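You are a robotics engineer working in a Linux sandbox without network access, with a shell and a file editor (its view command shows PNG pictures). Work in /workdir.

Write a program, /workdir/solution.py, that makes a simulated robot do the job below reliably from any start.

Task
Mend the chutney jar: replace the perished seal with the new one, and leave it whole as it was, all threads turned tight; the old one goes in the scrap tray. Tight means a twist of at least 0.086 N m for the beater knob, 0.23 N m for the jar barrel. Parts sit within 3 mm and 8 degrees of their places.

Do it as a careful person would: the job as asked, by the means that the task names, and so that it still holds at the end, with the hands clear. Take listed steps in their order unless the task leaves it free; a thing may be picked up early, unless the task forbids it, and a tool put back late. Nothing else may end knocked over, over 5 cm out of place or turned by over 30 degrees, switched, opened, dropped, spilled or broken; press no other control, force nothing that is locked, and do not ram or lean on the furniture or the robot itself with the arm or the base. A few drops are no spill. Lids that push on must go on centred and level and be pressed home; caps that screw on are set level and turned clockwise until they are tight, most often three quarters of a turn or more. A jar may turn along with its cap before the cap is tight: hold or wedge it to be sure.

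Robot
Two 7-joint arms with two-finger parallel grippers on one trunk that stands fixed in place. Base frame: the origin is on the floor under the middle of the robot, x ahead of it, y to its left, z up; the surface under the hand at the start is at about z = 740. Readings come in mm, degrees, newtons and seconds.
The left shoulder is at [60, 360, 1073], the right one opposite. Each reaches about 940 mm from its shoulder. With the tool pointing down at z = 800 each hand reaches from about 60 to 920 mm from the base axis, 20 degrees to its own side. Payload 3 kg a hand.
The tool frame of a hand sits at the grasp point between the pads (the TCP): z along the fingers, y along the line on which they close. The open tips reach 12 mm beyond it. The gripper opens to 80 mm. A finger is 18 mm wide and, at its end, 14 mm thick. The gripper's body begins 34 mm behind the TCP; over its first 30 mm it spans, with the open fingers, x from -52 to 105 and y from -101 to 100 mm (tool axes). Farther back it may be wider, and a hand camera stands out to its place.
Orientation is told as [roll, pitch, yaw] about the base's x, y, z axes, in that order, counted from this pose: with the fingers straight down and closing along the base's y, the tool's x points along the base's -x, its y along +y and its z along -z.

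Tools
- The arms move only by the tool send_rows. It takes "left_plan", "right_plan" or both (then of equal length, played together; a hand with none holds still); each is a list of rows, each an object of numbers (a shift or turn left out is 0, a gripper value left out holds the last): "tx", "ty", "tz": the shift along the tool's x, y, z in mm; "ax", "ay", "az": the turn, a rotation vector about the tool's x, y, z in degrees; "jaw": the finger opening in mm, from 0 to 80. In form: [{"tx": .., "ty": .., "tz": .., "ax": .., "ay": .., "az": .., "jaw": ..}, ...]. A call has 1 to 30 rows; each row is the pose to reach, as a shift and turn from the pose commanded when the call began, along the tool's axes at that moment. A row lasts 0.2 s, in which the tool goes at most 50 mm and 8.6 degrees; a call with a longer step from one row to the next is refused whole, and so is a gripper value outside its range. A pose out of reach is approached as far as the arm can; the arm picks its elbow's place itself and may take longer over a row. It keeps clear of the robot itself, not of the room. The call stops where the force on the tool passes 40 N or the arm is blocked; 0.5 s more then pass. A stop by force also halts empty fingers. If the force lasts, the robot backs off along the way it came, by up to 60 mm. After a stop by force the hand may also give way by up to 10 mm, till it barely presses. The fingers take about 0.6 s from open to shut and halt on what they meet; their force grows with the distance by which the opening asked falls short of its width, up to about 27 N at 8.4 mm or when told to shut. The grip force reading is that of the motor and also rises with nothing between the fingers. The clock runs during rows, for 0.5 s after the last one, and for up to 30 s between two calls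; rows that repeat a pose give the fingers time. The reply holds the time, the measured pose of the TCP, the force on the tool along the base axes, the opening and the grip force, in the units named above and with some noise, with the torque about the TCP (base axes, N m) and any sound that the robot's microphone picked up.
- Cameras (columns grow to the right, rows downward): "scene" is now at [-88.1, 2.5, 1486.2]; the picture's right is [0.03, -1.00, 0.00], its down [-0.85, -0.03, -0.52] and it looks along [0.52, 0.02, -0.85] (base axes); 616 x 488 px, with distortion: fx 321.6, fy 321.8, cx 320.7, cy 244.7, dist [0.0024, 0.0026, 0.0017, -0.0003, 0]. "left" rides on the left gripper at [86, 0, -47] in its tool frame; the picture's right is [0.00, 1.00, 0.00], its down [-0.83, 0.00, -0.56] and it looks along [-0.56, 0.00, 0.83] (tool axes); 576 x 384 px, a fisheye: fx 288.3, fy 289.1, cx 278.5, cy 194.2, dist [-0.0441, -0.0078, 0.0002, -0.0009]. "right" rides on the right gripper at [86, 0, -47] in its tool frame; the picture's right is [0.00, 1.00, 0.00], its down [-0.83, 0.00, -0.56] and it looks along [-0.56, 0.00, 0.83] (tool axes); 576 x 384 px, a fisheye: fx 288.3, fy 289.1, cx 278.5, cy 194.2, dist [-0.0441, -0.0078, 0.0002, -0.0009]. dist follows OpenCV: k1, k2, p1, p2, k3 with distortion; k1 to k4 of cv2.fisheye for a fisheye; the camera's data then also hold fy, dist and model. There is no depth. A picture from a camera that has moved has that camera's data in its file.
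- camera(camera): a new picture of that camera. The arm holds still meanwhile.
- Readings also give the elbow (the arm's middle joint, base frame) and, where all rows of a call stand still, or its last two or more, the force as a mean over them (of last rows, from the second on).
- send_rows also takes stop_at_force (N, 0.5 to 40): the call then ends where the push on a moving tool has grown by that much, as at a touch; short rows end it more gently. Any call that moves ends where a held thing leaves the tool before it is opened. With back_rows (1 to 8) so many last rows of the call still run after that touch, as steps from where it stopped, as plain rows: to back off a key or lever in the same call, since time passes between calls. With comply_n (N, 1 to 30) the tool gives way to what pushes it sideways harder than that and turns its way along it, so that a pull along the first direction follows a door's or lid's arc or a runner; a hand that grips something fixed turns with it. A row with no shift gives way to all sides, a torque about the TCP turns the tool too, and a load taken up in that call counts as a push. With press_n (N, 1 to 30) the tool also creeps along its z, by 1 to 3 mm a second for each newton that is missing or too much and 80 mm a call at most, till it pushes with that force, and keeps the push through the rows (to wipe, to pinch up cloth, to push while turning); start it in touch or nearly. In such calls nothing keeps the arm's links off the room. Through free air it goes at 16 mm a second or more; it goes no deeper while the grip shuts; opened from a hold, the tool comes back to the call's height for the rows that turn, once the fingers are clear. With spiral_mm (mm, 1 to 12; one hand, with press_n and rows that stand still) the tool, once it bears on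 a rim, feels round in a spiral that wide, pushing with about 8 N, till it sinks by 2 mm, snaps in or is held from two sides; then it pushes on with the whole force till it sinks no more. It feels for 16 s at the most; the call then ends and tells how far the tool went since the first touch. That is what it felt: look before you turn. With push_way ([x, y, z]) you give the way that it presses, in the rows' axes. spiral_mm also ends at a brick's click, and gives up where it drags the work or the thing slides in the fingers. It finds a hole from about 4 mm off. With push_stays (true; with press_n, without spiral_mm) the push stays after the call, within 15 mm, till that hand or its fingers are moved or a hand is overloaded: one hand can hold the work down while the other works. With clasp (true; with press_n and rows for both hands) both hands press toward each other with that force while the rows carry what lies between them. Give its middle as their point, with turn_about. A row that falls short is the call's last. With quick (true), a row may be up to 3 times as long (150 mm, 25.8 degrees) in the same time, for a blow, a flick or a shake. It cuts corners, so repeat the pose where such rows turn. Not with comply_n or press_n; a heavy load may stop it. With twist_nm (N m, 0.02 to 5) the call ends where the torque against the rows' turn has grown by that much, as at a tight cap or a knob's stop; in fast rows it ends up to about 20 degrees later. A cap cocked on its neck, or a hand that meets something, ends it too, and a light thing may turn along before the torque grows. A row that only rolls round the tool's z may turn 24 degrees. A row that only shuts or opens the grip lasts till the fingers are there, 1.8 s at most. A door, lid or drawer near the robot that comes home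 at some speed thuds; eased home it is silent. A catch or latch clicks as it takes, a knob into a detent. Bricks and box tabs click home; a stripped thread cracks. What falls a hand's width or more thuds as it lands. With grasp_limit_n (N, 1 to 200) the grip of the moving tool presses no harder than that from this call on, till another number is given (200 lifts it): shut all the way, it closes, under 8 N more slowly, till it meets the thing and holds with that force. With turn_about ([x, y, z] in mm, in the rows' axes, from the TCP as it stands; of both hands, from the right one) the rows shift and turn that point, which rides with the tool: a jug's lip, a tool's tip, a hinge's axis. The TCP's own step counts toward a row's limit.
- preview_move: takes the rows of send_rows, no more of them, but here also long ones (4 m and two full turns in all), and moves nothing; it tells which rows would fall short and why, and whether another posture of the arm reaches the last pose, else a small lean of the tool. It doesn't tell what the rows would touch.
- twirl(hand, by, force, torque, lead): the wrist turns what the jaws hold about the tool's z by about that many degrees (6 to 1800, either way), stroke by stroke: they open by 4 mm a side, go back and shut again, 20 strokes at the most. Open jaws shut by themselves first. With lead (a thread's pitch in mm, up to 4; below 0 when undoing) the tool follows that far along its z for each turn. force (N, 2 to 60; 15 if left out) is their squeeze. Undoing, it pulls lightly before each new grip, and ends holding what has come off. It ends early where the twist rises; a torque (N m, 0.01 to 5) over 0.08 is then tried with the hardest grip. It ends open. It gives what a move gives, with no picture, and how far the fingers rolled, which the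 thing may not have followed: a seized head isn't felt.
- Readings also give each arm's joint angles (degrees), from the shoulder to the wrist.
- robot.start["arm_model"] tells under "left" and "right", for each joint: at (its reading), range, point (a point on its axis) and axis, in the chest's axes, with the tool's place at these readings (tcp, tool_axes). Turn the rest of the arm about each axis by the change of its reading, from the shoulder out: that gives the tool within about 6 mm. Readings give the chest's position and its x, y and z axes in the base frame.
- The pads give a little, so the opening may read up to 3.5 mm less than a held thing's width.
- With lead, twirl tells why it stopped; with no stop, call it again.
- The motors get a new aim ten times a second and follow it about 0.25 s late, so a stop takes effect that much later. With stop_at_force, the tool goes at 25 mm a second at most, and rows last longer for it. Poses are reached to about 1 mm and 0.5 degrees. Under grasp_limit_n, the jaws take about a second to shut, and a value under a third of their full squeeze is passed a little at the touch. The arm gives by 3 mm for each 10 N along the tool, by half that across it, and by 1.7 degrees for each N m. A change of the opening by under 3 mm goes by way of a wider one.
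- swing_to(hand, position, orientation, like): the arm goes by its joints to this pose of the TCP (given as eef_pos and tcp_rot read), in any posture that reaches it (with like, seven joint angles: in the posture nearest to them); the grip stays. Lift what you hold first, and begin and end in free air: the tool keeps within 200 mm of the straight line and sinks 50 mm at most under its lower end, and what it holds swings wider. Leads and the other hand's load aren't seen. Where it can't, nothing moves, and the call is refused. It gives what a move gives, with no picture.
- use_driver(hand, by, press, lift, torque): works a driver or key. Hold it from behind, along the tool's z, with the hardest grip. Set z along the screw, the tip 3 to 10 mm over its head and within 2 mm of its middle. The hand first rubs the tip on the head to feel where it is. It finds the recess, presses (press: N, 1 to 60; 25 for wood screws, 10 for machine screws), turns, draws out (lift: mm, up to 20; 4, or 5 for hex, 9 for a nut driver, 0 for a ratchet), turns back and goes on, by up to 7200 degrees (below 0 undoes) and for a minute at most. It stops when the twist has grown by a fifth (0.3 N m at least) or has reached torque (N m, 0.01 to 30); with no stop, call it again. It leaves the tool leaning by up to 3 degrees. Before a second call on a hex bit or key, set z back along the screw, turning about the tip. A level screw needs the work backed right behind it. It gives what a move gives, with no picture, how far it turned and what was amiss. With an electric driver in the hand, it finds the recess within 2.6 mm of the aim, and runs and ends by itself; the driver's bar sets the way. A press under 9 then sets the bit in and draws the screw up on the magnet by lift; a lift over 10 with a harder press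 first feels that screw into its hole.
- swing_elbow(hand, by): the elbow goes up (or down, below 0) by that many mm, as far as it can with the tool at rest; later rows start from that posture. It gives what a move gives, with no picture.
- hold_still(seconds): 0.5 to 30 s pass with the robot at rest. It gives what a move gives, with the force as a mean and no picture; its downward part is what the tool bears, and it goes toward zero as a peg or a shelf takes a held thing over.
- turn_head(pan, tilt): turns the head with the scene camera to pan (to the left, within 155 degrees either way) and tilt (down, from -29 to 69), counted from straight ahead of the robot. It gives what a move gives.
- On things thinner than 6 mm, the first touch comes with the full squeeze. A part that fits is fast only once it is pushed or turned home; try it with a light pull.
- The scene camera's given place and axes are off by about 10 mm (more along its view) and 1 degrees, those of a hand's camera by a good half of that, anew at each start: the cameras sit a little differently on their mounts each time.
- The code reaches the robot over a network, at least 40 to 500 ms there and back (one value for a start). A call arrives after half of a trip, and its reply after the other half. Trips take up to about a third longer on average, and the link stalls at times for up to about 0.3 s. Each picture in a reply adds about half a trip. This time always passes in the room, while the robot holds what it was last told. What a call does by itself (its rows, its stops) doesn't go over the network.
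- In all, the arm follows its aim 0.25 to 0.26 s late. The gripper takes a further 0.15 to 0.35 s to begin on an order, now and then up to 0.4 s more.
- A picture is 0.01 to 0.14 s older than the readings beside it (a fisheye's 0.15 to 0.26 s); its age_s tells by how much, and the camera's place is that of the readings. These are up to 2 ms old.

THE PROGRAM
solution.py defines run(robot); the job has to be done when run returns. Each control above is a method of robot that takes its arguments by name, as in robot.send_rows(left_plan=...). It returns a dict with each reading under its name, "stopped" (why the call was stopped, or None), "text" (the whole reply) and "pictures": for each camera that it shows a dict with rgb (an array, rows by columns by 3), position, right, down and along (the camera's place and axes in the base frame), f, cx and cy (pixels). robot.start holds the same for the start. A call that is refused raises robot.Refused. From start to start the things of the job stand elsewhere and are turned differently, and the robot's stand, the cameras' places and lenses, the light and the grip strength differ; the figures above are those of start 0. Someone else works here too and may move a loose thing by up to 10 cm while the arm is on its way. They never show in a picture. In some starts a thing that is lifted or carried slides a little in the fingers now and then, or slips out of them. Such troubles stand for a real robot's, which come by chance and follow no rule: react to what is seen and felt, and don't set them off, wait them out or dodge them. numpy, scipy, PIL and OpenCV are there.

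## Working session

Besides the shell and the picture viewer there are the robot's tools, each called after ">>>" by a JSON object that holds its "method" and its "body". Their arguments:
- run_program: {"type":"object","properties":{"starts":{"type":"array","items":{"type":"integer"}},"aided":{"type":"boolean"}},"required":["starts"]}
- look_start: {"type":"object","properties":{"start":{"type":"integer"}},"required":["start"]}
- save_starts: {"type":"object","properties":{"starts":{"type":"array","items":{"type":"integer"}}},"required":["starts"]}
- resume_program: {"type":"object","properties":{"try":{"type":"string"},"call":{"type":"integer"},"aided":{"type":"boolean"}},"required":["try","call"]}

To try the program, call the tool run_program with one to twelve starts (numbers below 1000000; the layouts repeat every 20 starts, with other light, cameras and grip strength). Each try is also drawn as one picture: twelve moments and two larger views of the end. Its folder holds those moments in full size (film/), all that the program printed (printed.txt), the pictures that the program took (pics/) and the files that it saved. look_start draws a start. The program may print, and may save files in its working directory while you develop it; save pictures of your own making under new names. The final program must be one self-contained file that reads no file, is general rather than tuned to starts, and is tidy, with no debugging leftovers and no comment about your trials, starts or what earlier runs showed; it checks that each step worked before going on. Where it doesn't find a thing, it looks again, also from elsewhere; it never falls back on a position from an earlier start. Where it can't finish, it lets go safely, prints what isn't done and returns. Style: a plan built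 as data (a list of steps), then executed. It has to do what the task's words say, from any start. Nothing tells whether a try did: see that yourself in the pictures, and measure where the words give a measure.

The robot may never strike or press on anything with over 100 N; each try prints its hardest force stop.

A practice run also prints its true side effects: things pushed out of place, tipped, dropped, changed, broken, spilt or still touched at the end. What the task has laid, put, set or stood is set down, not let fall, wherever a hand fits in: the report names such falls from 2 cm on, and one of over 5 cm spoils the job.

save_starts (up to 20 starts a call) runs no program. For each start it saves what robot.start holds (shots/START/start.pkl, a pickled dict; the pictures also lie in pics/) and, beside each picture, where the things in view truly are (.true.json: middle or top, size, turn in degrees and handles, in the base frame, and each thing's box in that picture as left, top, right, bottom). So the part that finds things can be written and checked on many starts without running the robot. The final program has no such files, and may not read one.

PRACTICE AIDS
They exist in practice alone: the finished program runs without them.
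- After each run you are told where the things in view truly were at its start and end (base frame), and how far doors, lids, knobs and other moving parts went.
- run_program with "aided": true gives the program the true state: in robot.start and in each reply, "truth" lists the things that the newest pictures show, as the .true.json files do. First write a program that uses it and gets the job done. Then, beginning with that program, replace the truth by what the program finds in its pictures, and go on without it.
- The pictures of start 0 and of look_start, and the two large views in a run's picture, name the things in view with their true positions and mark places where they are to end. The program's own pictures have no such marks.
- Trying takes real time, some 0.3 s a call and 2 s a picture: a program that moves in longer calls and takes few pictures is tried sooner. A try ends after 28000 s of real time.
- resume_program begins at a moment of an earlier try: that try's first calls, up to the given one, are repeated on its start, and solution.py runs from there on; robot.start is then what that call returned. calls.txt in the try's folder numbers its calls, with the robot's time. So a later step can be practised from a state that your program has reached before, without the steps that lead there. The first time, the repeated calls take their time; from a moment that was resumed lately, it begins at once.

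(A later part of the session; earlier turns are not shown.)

View /workdir/tmp/a.png

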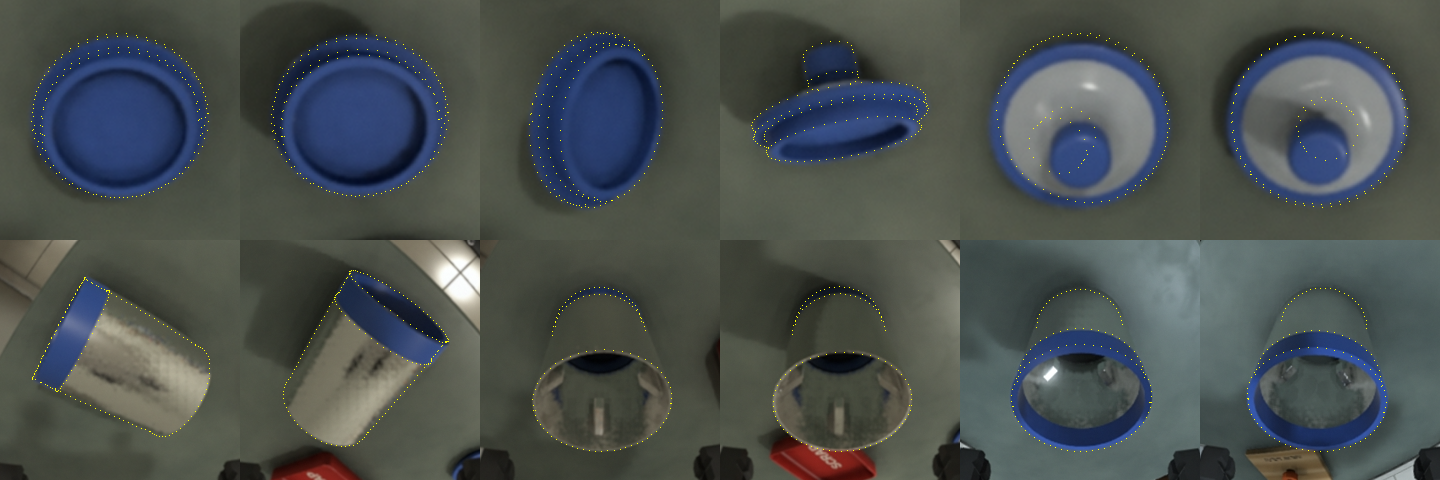

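```bash
cd /workdir && ls && ls dev && wc -l dev/sol.py dev/sol_v5.py && sed -n 1,330p dev/sol.py
```

```text
__pycache__
dev
ik.py
lg
lg.sh
lib0.py
lib1.py
lt
mont.py
pics
runs
shots
solution.py
start0
tmp
__pycache__
arm.py
data.py
fall.py
faults.py
launch.py
launcher_stub.py
log.py
mech.py
opts.py
run_mech.py
slips.py
sol.py
sol_v1.py
sol_v2.py
sol_v3.py
sol_v4.py
sol_v5.py
topple.py
vis.py
vis2.py
  1238 dev/sol.py
  1024 dev/sol_v5.py
  2262 total
"""Mend the chutney jar: take it apart, change the seal and build it up again.

Lengths are in mm, angles in degrees, forces in N and twists in N m, all in the base frame.
The job itself is PLAN, at the end of this file.
"""
import re
from collections import namedtuple
from functools import lru_cache

import cv2
import numpy as np
from scipy import ndimage
from scipy.optimize import least_squares, minimize
from scipy.spatial.transform import Rotation

# ---------------------------------------------------------------- the things

TABLE = 740.0
TRAY_FLOOR, TRAY_RIM = 744.0, 762.0
SPARE_SEAT = 756.0      # underside of the new seal on its peg
HOLDER_PLATE, HOLDER_RIM = 754.0, 768.0
FOOT_RING, FOOT_TOP = 778.4, 787.0
SPINDLE_STEP = 816.0    # where its thread ends and the thicker shaft begins
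REACH = 775.0           # from the shoulder, with the fingers pointing down
FINGER_TIP = 12.0       # beyond the grasp point
STROKE = 250.0          # of the wrist
PITCHES = -30.0, 50.0   # between these the hand and its camera clear the table

# An arc that shows in pictures of a round thing.  Its ends are counted from the side that faces
# the camera; the sign tells whether the colour channel rises (+1) or falls (-1) outward.
Edge = namedtuple("Edge", "radius height first last channel sign")
CHANNELS = {"blue": (-0.5, -0.5, 1), "warm": (1, 0, -1), "red": (1, -1, 0), "light": (0.33, 0.33, 0.33)}


def washer(radius, height, far, near):
    return Edge(radius, height, 90, 270, *far), Edge(radius, 0, -80, 80, *near), Edge(3.27, height, 0, 350, "light", 1)


LID_RING = Edge(29.1, 12.4, -135, 135, "blue", 1)
LID_SHAPE = LID_RING, Edge(35.2, 10.1, -135, 135, "blue", -1)
BARREL_SHAPE = Edge(34.0, 88, 0, 355, "light", -1), Edge(32.3, 88, 0, 355, "light", 1)
NEAR_RIM_SHAPE = Edge(34.0, 88, -95, 95, "light", -1), Edge(32.3, 88, -95, 95, "light", 1)
KNOB_SHAPE = (Edge(10.1, 16.2, 90, 270, "light", 1), Edge(8.3, 0.5, -45, 45, "light", 1),
              Edge(11, 7.2, 55, 90, "light", 1), Edge(11, 7.2, -90, -55, "light", 1))
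BEATER_SHAPE = Edge(8.7, 8, 0, 355, "light", -1), Edge(3.27, 8, 0, 350, "light", 1)
BRASS_SHAPE = washer(11.2, 6, ("warm", -1), ("warm", -1))
NYLON_SHAPE = Edge(13.3, 6, 0, 355, "light", -1), Edge(3.27, 6, 0, 350, "light", 1)
NEW_SHAPE = washer(9.5, 9, ("red", -1), ("red", -1))
OLD_SHAPE = washer(9.5, 9, ("warm", -1), ("light", 1))
SCRAPPED_SHAPE = washer(9.5, 9, ("red", 1), ("red", 1))
FOOT_SHAPE = (Edge(30.0, 1.6, -75, 75, "blue", 1),
              Edge(29.7, 8, 85, 125, "blue", 1), Edge(29.7, 8, -125, -85, "blue", 1),
              Edge(35.5, -1, 60, 115, "blue", -1), Edge(35.5, -1, -115, -60, "blue", -1))


def bored(radius, height):
    return (radius, -height / 2, height / 2), (3.27, -height / 2, height / 2)


# To find them lying any way up, the parts as cylinders: radius, from and to, counted from the middle of the first.
SOLIDS = {"lid": ((35.2, -2.3, 2.3), (31, -8.8, -2.3), (10.4, 17, 30.2)), "barrel": ((34, -44, 44), (34, -44, -28)),
          "knob": ((10.8, -6.1, 6.3), (7.2, -11.4, -6.1), (3, -11.4, -6.1)), "beater": bored(8.7, 8),
          "thrust washer": bored(11.4, 6), "nylon washer": bored(13.3, 6),
          "perished seal": bored(9.5, 9), "new seal": bored(9.5, 9)}

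# lead: mm a turn; strokes: to come off; snug: the twist that ends the running down;
# tight: the twist aimed for, in steps of creep degrees; enough: the least that is accepted;
# weight: with more than that on the hand, the jar's foot hangs on the part.
Thread = namedtuple("Thread", "lead strokes snug tight creep enough weight")

# Heights of the underside: seat in the whole jar, rest when only set on, rim when it has missed its way in.
# grip: height of the grasp point over the underside; width: the opening that a good hold reads;
# tint: the logarithms of red over green and of green over blue, relative to the table.
Part = namedtuple("Part", "name seat rest rim height radius grip width shape tint thread", defaults=[None, None])
GREY = 0.1, 0.0
LID = Part("lid", 859, 860.5, 866, 39, 35, 33, 20.8, LID_SHAPE)
BARREL = Part("barrel", 778, 784, 788, 88, 34, 72, 67.2, BARREL_SHAPE, None, Thread(4, 3, 0.17, 0.38, 2, 0.30, 2.2))
KNOB = Part("knob", 817, 822.8, 827, 18, 11, 19, 21.8, KNOB_SHAPE, GREY, Thread(1, 10, 0.09, 0.14, 4, 0.12, 1.0))
BEATER = Part("beater", 809, 809, 827, 12, 20, 14, 21.3, BEATER_SHAPE, GREY)
BRASS = Part("thrust washer", 803, 803, 827, 6, 12, 13.5, 22.3, BRASS_SHAPE, (0.31, 0.93))
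NYLON = Part("nylon washer", 797, 797, 827, 6, 14, 13.5, 26.5, NYLON_SHAPE, GREY)
OLD = Part("perished seal", 788, 788, 827, 9, 10, 14, 18.7, OLD_SHAPE, GREY)
NEW = Part("new seal", 788, 788, 827, 9, 10, 14, 18.7, NEW_SHAPE, (0.81, 0.62))


class Trouble(Exception):
    """A step did not work out."""


def require(condition, complaint):
    if not condition:
        raise Trouble(complaint)


def apart(a, b):
    return np.linalg.norm(np.asarray(a)[..., :2] - np.asarray(b)[..., :2], axis=-1)


def heading(angle):
    return np.stack([np.cos(np.radians(angle)), np.sin(np.radians(angle))], -1)


def bearing(way):
    return np.degrees(np.arctan2(way[..., 1], way[..., 0]))


def nearest(angle, wanted, period):
    """The angle, give or take some periods, that is nearest to a wanted one."""
    return angle + period * round((wanted - angle) / period)


def unit(way):
    return way / (np.linalg.norm(way, axis=-1, keepdims=True) + 1e-9)


def leaning(tilt, toward):
    """A direction that is so far off the vertical."""
    return np.r_[np.sin(np.radians(tilt)) * heading(toward), np.cos(np.radians(tilt))]


def square(centre, span, step):
    ticks = np.arange(-span, span + step / 2, step)
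    return np.stack(np.meshgrid(ticks, ticks, indexing="ij"), -1) + np.asarray(centre)[:2]


def nudges(*radii):
    """Small shifts to all sides, ring by ring."""
    return [radius * heading(angle + 30 * ring) for ring, radius in enumerate(radii) for angle in (0, 180, 60, 240, 120, 300)]


def at_height(xy, z):
    xy = np.asarray(xy)[..., :2]
    return np.concatenate([xy, np.full(xy.shape[:-1] + (1,), float(z))], -1)


def depth(solid, axis):
    """How far a solid reaches below its middle."""
    return max(radius * np.hypot(*axis[:2]) - end * axis[2] for radius, *ends in solid for end in ends)


@lru_cache(None)
def wire_frame(solid, fineness):
    """Points on the rims and flanks of a solid that is seen from +x, and the steps from each to the next."""
    points, steps = [], []
    for radius, low, high in solid:
        count = max(6, int(fineness * radius / solid[0][0]))
        angles = (np.arange(count) + 0.5) * 360 / count
        points += [at_height(radius * heading(angles), end) for end in (low, high)]
        steps += [at_height(2 * np.pi * radius / count * heading(angles + 90), 0)] * 2
        count = max(1, int(fineness * (high - low) / solid[0][0] / 6))
        points += [(0, side, z) for side in (-radius, radius) for z in low + (np.arange(count) + 0.5) * (high - low) / count]
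        steps += [(0, 0, (high - low) / count)] * 2 * count
    return np.vstack(points), np.vstack(steps)


# ---------------------------------------------------------------- seeing

class View:
    """A picture, in colours relative to the table around a place; mount corrects the camera's pose."""

    def __init__(self, picture, around, mount=np.zeros(6)):
        self.picture, self.mount, self.gradients = picture, mount, {}
        self.axes = np.array([picture["right"], picture["down"], picture["along"]], float)
        self.rgb = picture["rgb"].astype(np.float32)
        table = self.flat(square(around, 150, 10), TABLE)
        self.rgb /= np.median(table[table.max(-1) > 8], 0)

    @property
    def eye(self):
        return self.picture["position"] + self.mount[:3] @ self.axes

    def pixel(self, place):
        return np.linalg.norm(self.eye - place) / self.picture["f"]

    def local(self, points, mount):
        turn = Rotation.from_rotvec(mount[3:], degrees=True).as_matrix()
        return ((points - self.picture["position"]) @ self.axes.T - mount[:3]) @ turn

    def project(self, points):
        x, y, z = np.moveaxis(self.local(points, self.mount), -1, 0)
        lens, k = self.picture, self.picture["dist"]
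        if lens.get("model") == "fisheye":
            off = np.hypot(x, y) + 1e-9
            angle = np.arctan2(off, z)
            scale = angle * np.polyval([*k[3::-1], 1], angle ** 2) / off
            u, v, seen = x * scale, y * scale, angle < 1.0
        else:
            x, y = x / np.maximum(z, 1), y / np.maximum(z, 1)
            off = x * x + y * y
            scale = np.polyval([k[4], k[1], k[0], 1], off)
            u = x * scale + 2 * k[2] * x * y + k[3] * (off + 2 * x * x)
            v = y * scale + 2 * k[3] * x * y + k[2] * (off + 2 * y * y)
            seen = off < 3
        pixels = np.stack([lens["f"] * u + lens["cx"], lens["fy"] * v + lens["cy"]], -1)
        return np.where(seen[..., None], pixels, -99)

    def flat(self, grid, z):
        """The colours at a level grid of points."""
        return cv2.remap(self.rgb, self.project(at_height(grid, z)).astype(np.float32), None, cv2.INTER_LINEAR)

    def tones(self, grid, z):
        """The logarithms of red, green and blue there."""
        return np.moveaxis(np.log((self.flat(grid, z) + 0.06) / 1.06), -1, 0)

    def slopes(self, channel, blur):
        if (channel, blur) not in self.gradients:
            plane = cv2.GaussianBlur(self.rgb @ np.float32(CHANNELS[channel]), (0, 0), blur)
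            shade = cv2.GaussianBlur(self.rgb.mean(-1), (0, 0), 12).clip(0.3, 1.5)
            self.gradients[channel, blur] = [g * 2.5 * np.hypot(blur, 1) / shade for g in np.gradient(plane)]
        return self.gradients[channel, blur]

    def votes(self, edge, centres, blur, spacing, soft):
        """How well the picture follows an edge, point by point, for each of the centres."""
        angles = np.linspace(edge.first, edge.last, max(3, int((edge.last - edge.first) / spacing)))
        angles = angles + bearing(self.eye - centres)[:, None]
        pixels = self.project(centres[:, None] + at_height(edge.radius * heading(angles), edge.height))
        along = np.gradient(pixels, axis=1)
        along /= np.linalg.norm(along, axis=-1, keepdims=True) + 1e-9
        down, right = (ndimage.map_coordinates(g, pixels.T[::-1], order=1).T for g in self.slopes(edge.channel, blur))
        return edge.sign * (down * along[..., 0] - right * along[..., 1]) / (np.hypot(down, right) + soft)

    def match(self, shape, centres, blur=0.8, spacing=6, soft=0.15):
        return np.hstack([self.votes(edge, centres, blur, spacing, soft) for edge in shape]).mean(1)

    def refine(self, shape, place, free=2):
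        """The best fit nearby and its score; with free=3 the height is fitted too."""
        def shifted(shift):
            return (place + np.r_[shift, np.zeros(3 - free)])[None]

        simplex = np.vstack([np.zeros(free), np.eye(free) * self.pixel(place)])
        fit = minimize(lambda shift: -self.match(shape, shifted(shift), spacing=3, soft=0.5)[0], simplex[0],
                       method="Nelder-Mead", options=dict(initial_simplex=simplex, xatol=0.02, fatol=1e-4))
        return shifted(fit.x)[0], self.match(shape, shifted(fit.x))[0]

    def tinted(self, place, height, tint):
        r, g, b = np.median(self.tones(place[:2] + 6.2 * heading([range(0, 360, 15)]), place[2] + height), (1, 2))
        return apart((r - g, g - b), tint) < 0.35

    def search(self, shape, guess, span, likely=lambda place: True):
        """The best fit among the likely places at the height of the guess, and its score."""
        centres = at_height(square(guess, span, 2 * self.pixel(guess)), guess[2])
        score = self.match(shape, centres.reshape(-1, 3), blur=1.5, spacing=20).reshape(centres.shape[:2])
        peaks = score == ndimage.maximum_filter(score, 9)
        best = centres[peaks][np.argsort(-score[peaks])[:1 + span // 20]]
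        hits = [self.refine(shape, place) for place in best if likely(place)]
        return max(hits, key=lambda hit: hit[1], default=(guess, 0))

    def grain(self, points, blur):
        """How the edges run at some points: complex numbers with twice the angle of the slope, of size 1 at most."""
        if blur not in self.gradients:
            down, right = np.gradient(cv2.GaussianBlur(self.rgb, (0, 0), blur), axis=(0, 1))
            shade = cv2.GaussianBlur(self.rgb.mean(-1), (0, 0), 4).clip(0.3, 1.5)
            slope = (right + 1j * down) * 2.5 * np.hypot(blur, 1) / shade[..., None]
            size = np.sqrt((abs(slope) ** 2).mean(-1)) + 1e-6
            grain = (slope ** 2).mean(-1) / size / (size + 0.25)
            self.gradients[blur] = np.float32(np.stack([grain.real, grain.imag], -1))
        return cv2.remap(self.gradients[blur], np.float32(self.project(points)), None, cv2.INTER_LINEAR) @ (1, 1j)

    def trace(self, solid, centres, axis, fineness, blur):
        """For a solid at each of the centres, the length of its edges that the picture shows, and that it should show."""
        ray = self.eye - centres
        near = unit(ray - np.outer(ray @ axis, axis))
        frame = np.stack([near, np.cross(axis, near), np.broadcast_to(axis, near.shape)], 1)
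        points, steps = wire_frame(solid, fineness)
        sight = unit((frame @ ray[..., None]).swapaxes(1, 2) - points) + 1e-6
        length = np.linalg.norm(np.cross(steps, sight), axis=-1)
        closest = -(points * sight)[..., :2].sum(-1) / apart(sight, (0, 0)) ** 2
        for radius, low, high in solid:
            a, b = ((end - points[:, 2]) / sight[..., 2] for end in (low + 0.3, high - 0.3))
            enters, leaves = np.minimum(a, b).clip(0), np.maximum(a, b)
            length *= (leaves < 0) | (apart(points, -closest.clip(enters, leaves)[..., None] * sight) > 0.96 * radius)
        points = centres[:, None] + points @ frame
        along = np.angle((self.project(points + 0.01 * steps @ frame) - self.project(points)) @ (1, 1j))
        return -((self.grain(points, blur) * np.exp(-2j * along)).real * length).sum(1), length.sum(1)


def trusted(hit, shape, span):
    """The place of a fit, or None.  A weak fit counts only after a wide search; large shapes are harder to mistake."""
    place, score = hit
    return place if score > (0.6 if span < 20 else 0.36 if shape[0].radius > 20 else 0.55) else None


def agreement(views, solid, *tracing):
    """The edges that the pictures show less a toll for all that are due, in lengths of the solid's girth."""
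    shown, due = np.mean([view.trace(solid, *tracing) for view in views], 0)
    return (shown - 0.2 * due) / (2 * np.pi * solid[0][0])


def fit_pose(views, solid, centre, axis):
    """The best fit of a solid near a pose: its score, its middle and its axis."""
    def pose(x):
        return (centre + x[:3])[None], unit(axis + x[3:] @ across / solid[0][0])

    across, x = np.linalg.svd([axis])[2][1:], np.zeros(5)
    for blur in (2, 0.8):
        fit = minimize(lambda x: -agreement(views, solid, *pose(x), 32, blur)[0], x, method="Nelder-Mead",
                       options=dict(initial_simplex=x + blur * np.eye(6, 5), xatol=0.1, fatol=1e-3))
        x = fit.x
    return -fit.fun, pose(x)[0][0], pose(x)[1]


def sight_fallen(views, part, floors, taken):
    """The best fit of a part that lies any way up on one of the floors (middle, radius, height), away from taken places."""
    solid = SOLIDS[part.name]
    step, hits = max(2, solid[0][0] / 7), []
    blur = round(0.55 * step / views[0].pixel(at_height(floors[0][0], TABLE)), 1)
    places = []
    for middle, radius, z in floors:
        grid = at_height(square(middle, radius, step), z)
        busy = np.mean([abs(view.grain(grid + (0, 0, solid[0][0] / 2), blur)) for view in views], 0)
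        places.append(grid[(ndimage.uniform_filter(busy, int(2 * solid[0][0] / step)) > 0.2) & (apart(grid, middle) <= radius)
                           & (apart(grid[..., None, :], taken).min(-1) > 12)])
    places = np.vstack(places)[:30000]
    for tilt in (0, 45, 90, 135, 180) if len(places) else ():
        for toward in range(0, 360, 30) if tilt % 180 else [0]:
            axis = leaning(tilt, toward)
            centres = places + (0, 0, depth(solid, axis))
            scores = agreement(views, solid, centres, axis, 12, blur)
            hits.append((scores.max(), centres[scores.argmax()], axis))
    hits = [fit_pose(views, solid, *hit[1:]) for hit in sorted(hits, key=lambda hit: -hit[0])[:8]]
    return max(hits, key=lambda hit: hit[0], default=(0, None, None))


MAP_STEP = 4
MAP = square((620, 0), 800, MAP_STEP)[105:-105]


def map_table(view):
    """From the scene camera: masks of the bare table and of the upright leaflet."""
    tones = ndimage.gaussian_filter(view.tones(MAP, TABLE), (0, 1, 1))
```

```bash
cd /workdir && sed -n 330,700p dev/sol.py
```

```text
    tones = ndimage.gaussian_filter(view.tones(MAP, TABLE), (0, 1, 1))
    light = tones.mean(0)
    tint = np.linalg.norm(tones - light, axis=0)
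    slope = np.sqrt(sum(g ** 2 for g in np.gradient(tones, axis=(1, 2))).mean(0))
    plain = ndimage.binary_opening((slope < 0.035) & (tint < 0.1) & (light > -0.9) & (light < 0.5), iterations=2)
    patches, _ = ndimage.label(plain)
    middle = plain & (abs(MAP[..., 0] - 680) < 120) & (abs(MAP[..., 1]) < 420)
    table = ndimage.binary_closing(np.isin(patches, np.flatnonzero(np.bincount(patches[middle]) > 150)), iterations=2)
    require(table.any(), "the table is not in view")
    white = (light > 0.4) & (tint < 0.25) & (MAP[..., 0] > 550) & (abs(MAP[..., 1]) < 540)
    return table, ndimage.binary_opening(ndimage.binary_closing(white, iterations=3), iterations=13)


def map_things(view, table):
    """From the scene camera: the rough places of the jar, the tray and the spares board, None where unseen."""
    def blue(z, radius=0, angles=(0,)):
        rings = [view.tones(MAP + radius * heading(angle), z) for angle in angles]
        return np.mean([(b - (r + g) / 2).clip(0, 0.5) / 0.5 for r, g, b in rings], 0)

    def peak(score, least):
        score = ndimage.gaussian_filter(score * inside, 1)
        return MAP.reshape(-1, 2)[score.argmax()] if score.max() > least else None

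    outline = cv2.convexHull(np.argwhere(table)[:, ::-1].astype(np.int32))
    inside = cv2.fillConvexPoly(np.zeros(table.shape, np.uint8), outline, 1)
    around = range(0, 360, 30)
    jar = (blue(890) + 2 * blue(869, 32, around) + blue(778, 35, (140, 160, 180, 200, 220))) / 4 - blue(869, 55, around)
    r, g, b = view.tones(MAP, 754)
    red = (r - g > 0.7) & (g - b < 0.2)
    tan = (r - g > 0.15) & (g - b > 0.2) & (g > -0.9)
    return peak(jar, 0.55), *(peak(ndimage.gaussian_filter(mask * 1.0, 8), 0.45) for mask in (red, tan))


def spot_tray(view, guess, span):
    """The middle of the red tray, and how well its size fits."""
    grid = square(guess, span + 90, 2)
    r, g, b = view.tones(grid, TRAY_RIM)
    patches, count = ndimage.label(ndimage.binary_closing((r - g > 0.6) & (g - b < 0.3), iterations=2))
    if not count:
        return guess, 0
    middle, sides, _ = cv2.minAreaRect(grid[patches == 1 + np.bincount(patches.ravel())[1:].argmax()].astype(np.float32))
    return at_height(middle, guess[2]), 1 - abs(np.sort(sides) - (90, 110)).max() / 50


def beater_angle(view, place):
    """The direction of the beater's four arms, from 0 to 90."""
    rays = place[:2] + np.arange(11, 19, 0.5)[:, None, None] * heading(np.arange(360))
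    light = ndimage.gaussian_filter1d(view.tones(rays, place[2] + 4).mean(0), 2, mode="wrap")
    across = abs(np.roll(light, 1, 1) - np.roll(light, -1, 1)).mean(0)
    return np.log(ndimage.gaussian_filter1d(across, 8, mode="wrap") + 1e-4).reshape(4, 90).sum(0).argmax()


def sight_lid(view, guess, span):
    """The lid as an uncalibrated camera sees it: the distance is searched too."""
    ray = (guess - view.eye) / (guess - view.eye)[2]
    return max((view.search(LID_SHAPE, guess + ray * rise, span) for rise in range(-28, 29, 4)), key=lambda hit: hit[1])


def fit_mount(views, lid):
    """How a hand camera sits, from views of the lid on the jar.  Gives the mount, the lid's place and the misfit."""
    def misfit(x):
        terms = [x[:6] / (5, 5, 12, 0.8, 0.8, 0.8)]
        for view, seen in zip(views, rings):
            error = view.local(at_height(x[6:], LID.seat) + up, x[:6]) - seen
            ray, far = seen / np.linalg.norm(seen), np.linalg.norm(seen) / 130
            terms += [(error - (error @ ray) * ray) / (0.1 * far), [(error @ ray) / (0.5 * far ** 2)]]
        return np.concatenate(terms)

    up = np.array([0, 0, LID_RING.height])
    places, mount = [sight_lid(view, lid, 35)[0] for view in views], np.zeros(6)
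    for _ in range(2):
        rings = [view.local(view.refine([LID_RING], place, 3)[0] + up, mount) for view, place in zip(views, places)]
        fit = least_squares(misfit, np.r_[mount, lid[:2]])
        mount, lid = fit.x[:6], at_height(fit.x[6:], LID.seat)
        places = [lid] * len(views)
        for view in views:
            view.mount = mount
    return mount, lid, fit.cost


# ---------------------------------------------------------------- moving

UPRIGHT = [0, 0, 0, 120, 0, 60, 0]          # joint angles with the elbow up
SIDEWAYS = [-15, 55, 42, 110, 105, 45, 10]  # the left arm's, with the fingers level


def tool_axes(pose):
    return Rotation.from_euler("xyz", pose[3:], degrees=True).as_matrix() * [-1, 1, -1]


def opening(part):
    return min(80, 2 * part.radius + 14) if part is not LID else 44


class Arm:
    """One arm.  Poses are x, y, z, roll, pitch, yaw; rows count from the commanded one, which aim tracks."""

    def __init__(self, robot, hand, home):
        self.robot, self.hand, self.reply = robot, hand, robot.start
        self.side = 1 if hand == "left" else -1
        self.shoulder = np.array([60.0, 360.0 * self.side])
        self.home = np.array([*home, 1080.0, 0, 0, 0])
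        self.mount, self.holds, self.lost = np.zeros(6), None, None
        self.off_centre = 0.0   # of the hold, across the line on which the fingers close
        self.aim = np.r_[self.read("eef_pos"), self.read("tcp_rot")]

    def read(self, name):
        return np.array(self.reply[f"{self.hand}_{name}"], float)

    @property
    def pose(self):
        pose = np.r_[self.read("eef_pos"), self.read("tcp_rot")]
        pose[5] += 360 * round((self.aim[5] - pose[5]) / 360)
        return pose

    @property
    def width(self):
        return float(self.read("gripper_width"))

    @property
    def sideways(self):
        return abs(self.aim[4]) > 20

    @property
    def mid_yaw(self):
        """The yaw at which the last joint is in the middle of its range."""
        return self.aim[5] - self.side * (45 + self.read("joint angles")[6])

    def span(self, xy):
        return apart(xy, self.shoulder)

    def reaches(self, xy):
        return self.span(xy) <= REACH

    def within_reach(self, xy):
        return self.shoulder + (xy[:2] - self.shoulder) * min(1, REACH / self.span(xy))

    def line(self, goal, count, hold=0, jaw=None, **options):
        """Move straight to a pose in so many rows; tells whether it got there."""
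        start = self.aim
        poses = [start + (goal - start) * min(i / count, 1) for i in range(1, count + hold + 1)]
        for first in range(0, len(poses), 30):
            chunk, axes, rows = poses[first:first + 30], tool_axes(self.aim), []
            for pose in chunk:
                turn = Rotation.from_matrix(axes.T @ tool_axes(pose)).as_rotvec(degrees=True)
                row = dict(zip(("tx", "ty", "tz", "ax", "ay", "az"), map(float, [*(pose - self.aim)[:3] @ axes, *turn])))
                rows.append(row if jaw is None else {**row, "jaw": float(jaw)})
            self.reply = self.robot.send_rows(**{f"{self.hand}_plan": rows}, **options)
            self.aim, stopped = chunk[-1], self.reply["stopped"] or ""
            short = bool(stopped) or "out of reach" in self.reply["text"]
            if row := re.search(r"row (\d+)", stopped):
                self.aim = chunk[min(int(row[1]), len(chunk)) - 1]
            if "row's line" in stopped:
                way = (goal - start) / (np.linalg.norm(goal - start) + 1e-9)
                self.aim = start + way * (way @ (self.pose - start))
            elif short:
                self.aim = self.pose
            if self.holds and self.width < self.holds.width / 2:
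                self.lost, self.holds = self.holds, None
                raise Trouble(f"the {self.lost.name} slipped out of the {self.hand} hand")
            if short:
                return False
        return True

    def go(self, xy=None, z=None, yaw=None, pitch=0, step=40, turn=24, **options):
        """Move by so many mm and degrees a row at most; a yaw also points the fingers down, or by pitch off that."""
        goal = self.aim.copy()
        if xy is not None:
            goal[:2] = xy[:2]
        if z is not None:
            goal[2] = z
        if yaw is not None:
            goal[3:] = 0, pitch, yaw
        way, angle = np.linalg.norm((goal - self.aim).reshape(2, 3), axis=1)
        count = int(np.ceil(max(1, way / step, angle / (turn if angle > 30 else min(turn, 8)))))
        if angle > 8 * count:
            options["quick"] = True
        return self.line(goal, count, **options) or abs(self.pose - goal).max() < 1.5

    def move(self, *where, **options):
        if not self.go(*where, **options):
            raise Trouble(f"the {self.hand} hand did not get through: {self.reply['stopped'] or 'out of reach'}")

    def settle(self, xy, z, pitch=0, **options):
        """Ease into a place, then take out what the readings show to be off."""
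        goal = np.r_[xy[:2], z, 0, pitch, self.aim[5]]
        if abs(goal - self.aim).max() > 0.1:
            self.move(xy, z, goal[5], pitch, step=1.5, **options)
        for _ in range(3):
            miss = self.pose - goal
            if abs(miss / (1, 1, 2, 1.5, 1.5, 4)).max() < 0.45:
                break
            self.aim = goal + 0.7 * miss
            self.line(goal, 1, hold=1)

    def touch(self, lowest, force=2.5, step=1):
        """Lower the hand until something bears it; gives the height reached."""
        self.go(z=lowest, step=step, stop_at_force=force)
        return self.pose[2]

    def jaw(self, width):
        if width:
            self.holds = None
        self.line(self.aim, 1, jaw=width)
        return self.width

    def borne(self):
        """The weight that hangs on the hand."""
        self.line(self.aim, 5)
        return -self.read("mean force")[2]

    def swing(self, pose, like):
        self.reply = self.robot.swing_to(hand=self.hand, position=pose[:3].tolist(), orientation=pose[3:].tolist(), like=like)
        self.aim = pose.copy()
        if self.reply["stopped"]:
            self.aim = self.pose
            raise Trouble(f"the {self.hand} arm did not get through: {self.reply['stopped']}")

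    def withdraw(self):
        if abs(self.aim - self.home).max() < 5:
            return
        if self.sideways:
            self.go(self.aim[:3] - 80 * tool_axes(self.aim)[:, 2], self.aim[2] + 10, step=20)
            self.go(z=self.aim[2] + 70)
        elif self.aim[2] < 980:
            self.go(z=980)
        self.swing(self.home, UPRIGHT)

    def look(self):
        return View(self.robot.camera(camera=self.hand)["pictures"][self.hand], self.aim, self.mount)


# ---------------------------------------------------------------- the job

class Job:
    """What is known of the bench, and the steps of the plan.  A step that failed can be run again."""

    def __init__(self, robot):
        self.robot = robot
        self.left, self.right = Arm(robot, "left", (380, 560)), Arm(robot, "right", (420, -330))
        self.arms = [self.right, self.left]     # the first does the work at the jar
        self.table = self.leaflet = self.jar = self.tray = self.board = self.beater_yaw = None
        self.loose = {}                         # the parts that lie about, with the middles of their undersides
        self.on_jar = {part: part.seat for part in (LID, BARREL, KNOB, BEATER, BRASS, NYLON, OLD)}
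        self.shunned = []                       # places on the table that a hand did not get to
        self.setbacks = 0                       # in the present step

    # ---- getting about

    def use(self, arm):
        for other in self.arms:
            if other is not arm:
                other.withdraw()
        return arm

    def arm_for(self, place, liked):
        """The first of the liked arms that reaches a place, or else the nearest arm."""
        return next((arm for arm in liked if arm.reaches(place)), min(self.arms, key=lambda arm: arm.span(place)))

    def share_work(self, reach):
        """Hand the work at the jar to the other arm if the jar is farther than that and the other is nearer."""
        if self.arms[0].span(self.jar) > max(reach, self.arms[1].span(self.jar)):
            self.arms.reverse()

    def level(self, arm):
        """The height at which the hand and its load pass over everything."""
        top = max([TABLE + BARREL.height] + [part.rest + part.height for part in self.on_jar])
        return top + 8 + (arm.holds.grip if arm.holds else FINGER_TIP + 8)

    def travel(self, arm, xy, yaw):
        if apart(arm.aim, xy) > 12 or abs(arm.aim[5] - yaw) > 15:
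            if arm.aim[2] < self.level(arm) - 1:
                arm.move(z=self.level(arm), step=25)
            if abs(arm.aim[5]) > 70:    # a wound-up wrist pushes the elbow outward
                arm.move(yaw=0)
            arm.move(xy, min(arm.aim[2], 940), yaw, step=25 if arm.holds else 40)

    def obstacles(self, but):
        """Upright cylinders: middle, radius and top."""
        things = [(self.jar, 64, HOLDER_PLATE), (self.jar, 48, HOLDER_RIM), (self.jar, 34, FOOT_TOP),
                  (self.jar, 20 if BEATER in self.on_jar else 10, 835), (self.tray, 60, TRAY_RIM), (self.board, 55, 762)]
        things += [(self.jar, 35, self.on_jar[BARREL] + BARREL.height)] if BARREL in self.on_jar else []
        things += [(place, part.radius, place[2] + part.height) for part, place in self.loose.items() if part is not but]
        return things + [(point, 10, 1000) for point in MAP[self.leaflet & ~ndimage.binary_erosion(self.leaflet)][::3]]

    def free_yaw(self, arm, part, place, yaws=None):
        """A yaw at which the fingers and the gripper's body clear what stands around a place."""
        def room(yaw):
            gaps = [15]
            for middle, radius, top in self.obstacles(part):
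                x, y = heading([yaw, yaw + 90]) @ (middle[:2] - place[:2])
                if top > z + 28:
                    gaps.append(np.hypot(max(abs(x + 26.5) - 78.5, 0), max(abs(y) - 101, 0)) - radius)
                elif top > z - FINGER_TIP and apart(middle, place) > radius:
                    gaps.append(np.hypot(max(abs(x) - 9, 0), max(abs(y) - opening(part) / 2 - 18, 0)) - radius)
            return min(gaps)

        z = place[2] + part.grip
        rooms = {yaw: room(yaw) for yaw in yaws or -arm.side * np.array([0, 30, -25, 60, 90, -60, 120, -90, 150, 180])}
        best = [yaw for yaw in rooms if rooms[yaw] > max(rooms.values()) - 4]
        return best[self.setbacks // 2 * 3 % len(best)]

    def free_spot(self, part, arms, roomy=False):
        """A place on the bare table for a part: near the jar, with room for the hand and nothing under the way there."""
        def gap(mask):
            return ndimage.distance_transform_edt(~mask) * MAP_STEP if mask.any() else np.full(mask.shape, 999.0)

        def from_path(place):
            way = MAP - self.jar
            share = (way @ (place[:2] - self.jar) / (apart(way, (0, 0)) ** 2 + 1)).clip(0, 1)
            return apart(self.jar + share[..., None] * way, place)

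        tall = part is BARREL or roomy
        # Each want is a map of distances, the least of them that will do and the one that is wished for.
        wants = [(gap(~self.table), part.radius + 20, part.radius + 45), (gap(self.leaflet), 120, 170),
                 (gap(~ndimage.binary_fill_holes(self.table)), part.radius + 30, 100),
                 (apart(MAP, self.jar), 180 if tall else 120 + part.radius, 320 if part is BARREL else 0)]
        for place in (self.tray, self.board):
            wants += [(apart(MAP, place), 160 if tall else 90 + part.radius, 200 if tall else 0),
                      (from_path(place), 0, 60 + part.radius)]
        wants += [(apart(MAP, place), 70, 0) for place in self.shunned]
        for other, place in self.loose.items():
            if other is part:
                continue
            least = 160 if BARREL in (part, other) else (115 if roomy else 35 + part.radius) + other.radius
            wants += [(apart(MAP, place), least, 200 if BARREL in (part, other) else least + 20),
                      (from_path(place), 0, 10 + part.radius + other.radius)]
        for arm in arms:
            idle = self.left if arm is self.right else self.right
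            wants += [(REACH - arm.span(MAP), 170 if roomy else 10, 85)] * 4
            wants += [(arm.span(MAP), 330, 480 if roomy else 400), (apart(MAP, idle.home), 260, 320)]
            wants += [(idle.span(MAP), 0, REACH + 100)] if part is BARREL else []
            outward = arm.side * MAP[..., 1]    # the right elbow needs room from the wall at the bench's end
            wants.append((outward[self.table].max() - outward, 290 if arm is self.right else 100, 340))
        cost = apart(MAP, self.jar) + sum(np.where(room < least, 1e6, 0) + 3 * (wanted - room).clip(0)
                                          for room, least, wanted in wants)
        require(cost.min() < 1e6, f"there is no room for the {part.name}")
        return at_height(MAP.reshape(-1, 2)[cost.argmin()], TABLE)

    # ---- finding things

    def find(self, arm, name, spot, guess, stance):
        """Look from over a thing until it is seen to stay put; gives its place and the last view.

        spot(view, guess, span) gives a place or None; stance(guess) gives the hand's height and yaw.
        A place beyond this arm's reach is given at once.
        """
        for _ in range(8):
            height, yaw = stance(guess)
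            self.travel(arm, arm.within_reach(guess), yaw)
            arm.move(arm.within_reach(guess), height, step=15, hold=2)
            view = arm.look()
            place = spot(view, guess, 8)
            if place is None:
                place = spot(view, guess, 110)
            if place is None:
                place, view = self.look_around(arm, name, spot, guess)
            if np.linalg.norm(place - guess) < 2.5 or arm.span(place) > REACH + 25:
                return place, view
            guess = place
        raise Trouble(f"the {name} does not stay put")

    def look_around(self, arm, name, spot, guess):
        """Search from higher up and from several sides."""
        for shift, yaw in ((0, 0), (0, 90), (0, 160), *((120 * heading(angle), 0) for angle in (90, 180, 270, 0))):
            xy = arm.within_reach(guess[:2] + shift)
            if self.leaflet.any() and apart(MAP[self.leaflet], xy).min() < 110:
                continue
            arm.move(z=max(self.level(arm), 890))
            if arm.go(xy, yaw=-arm.side * yaw, hold=2, jaw=None if arm.holds else 80):
                view = arm.look()
```

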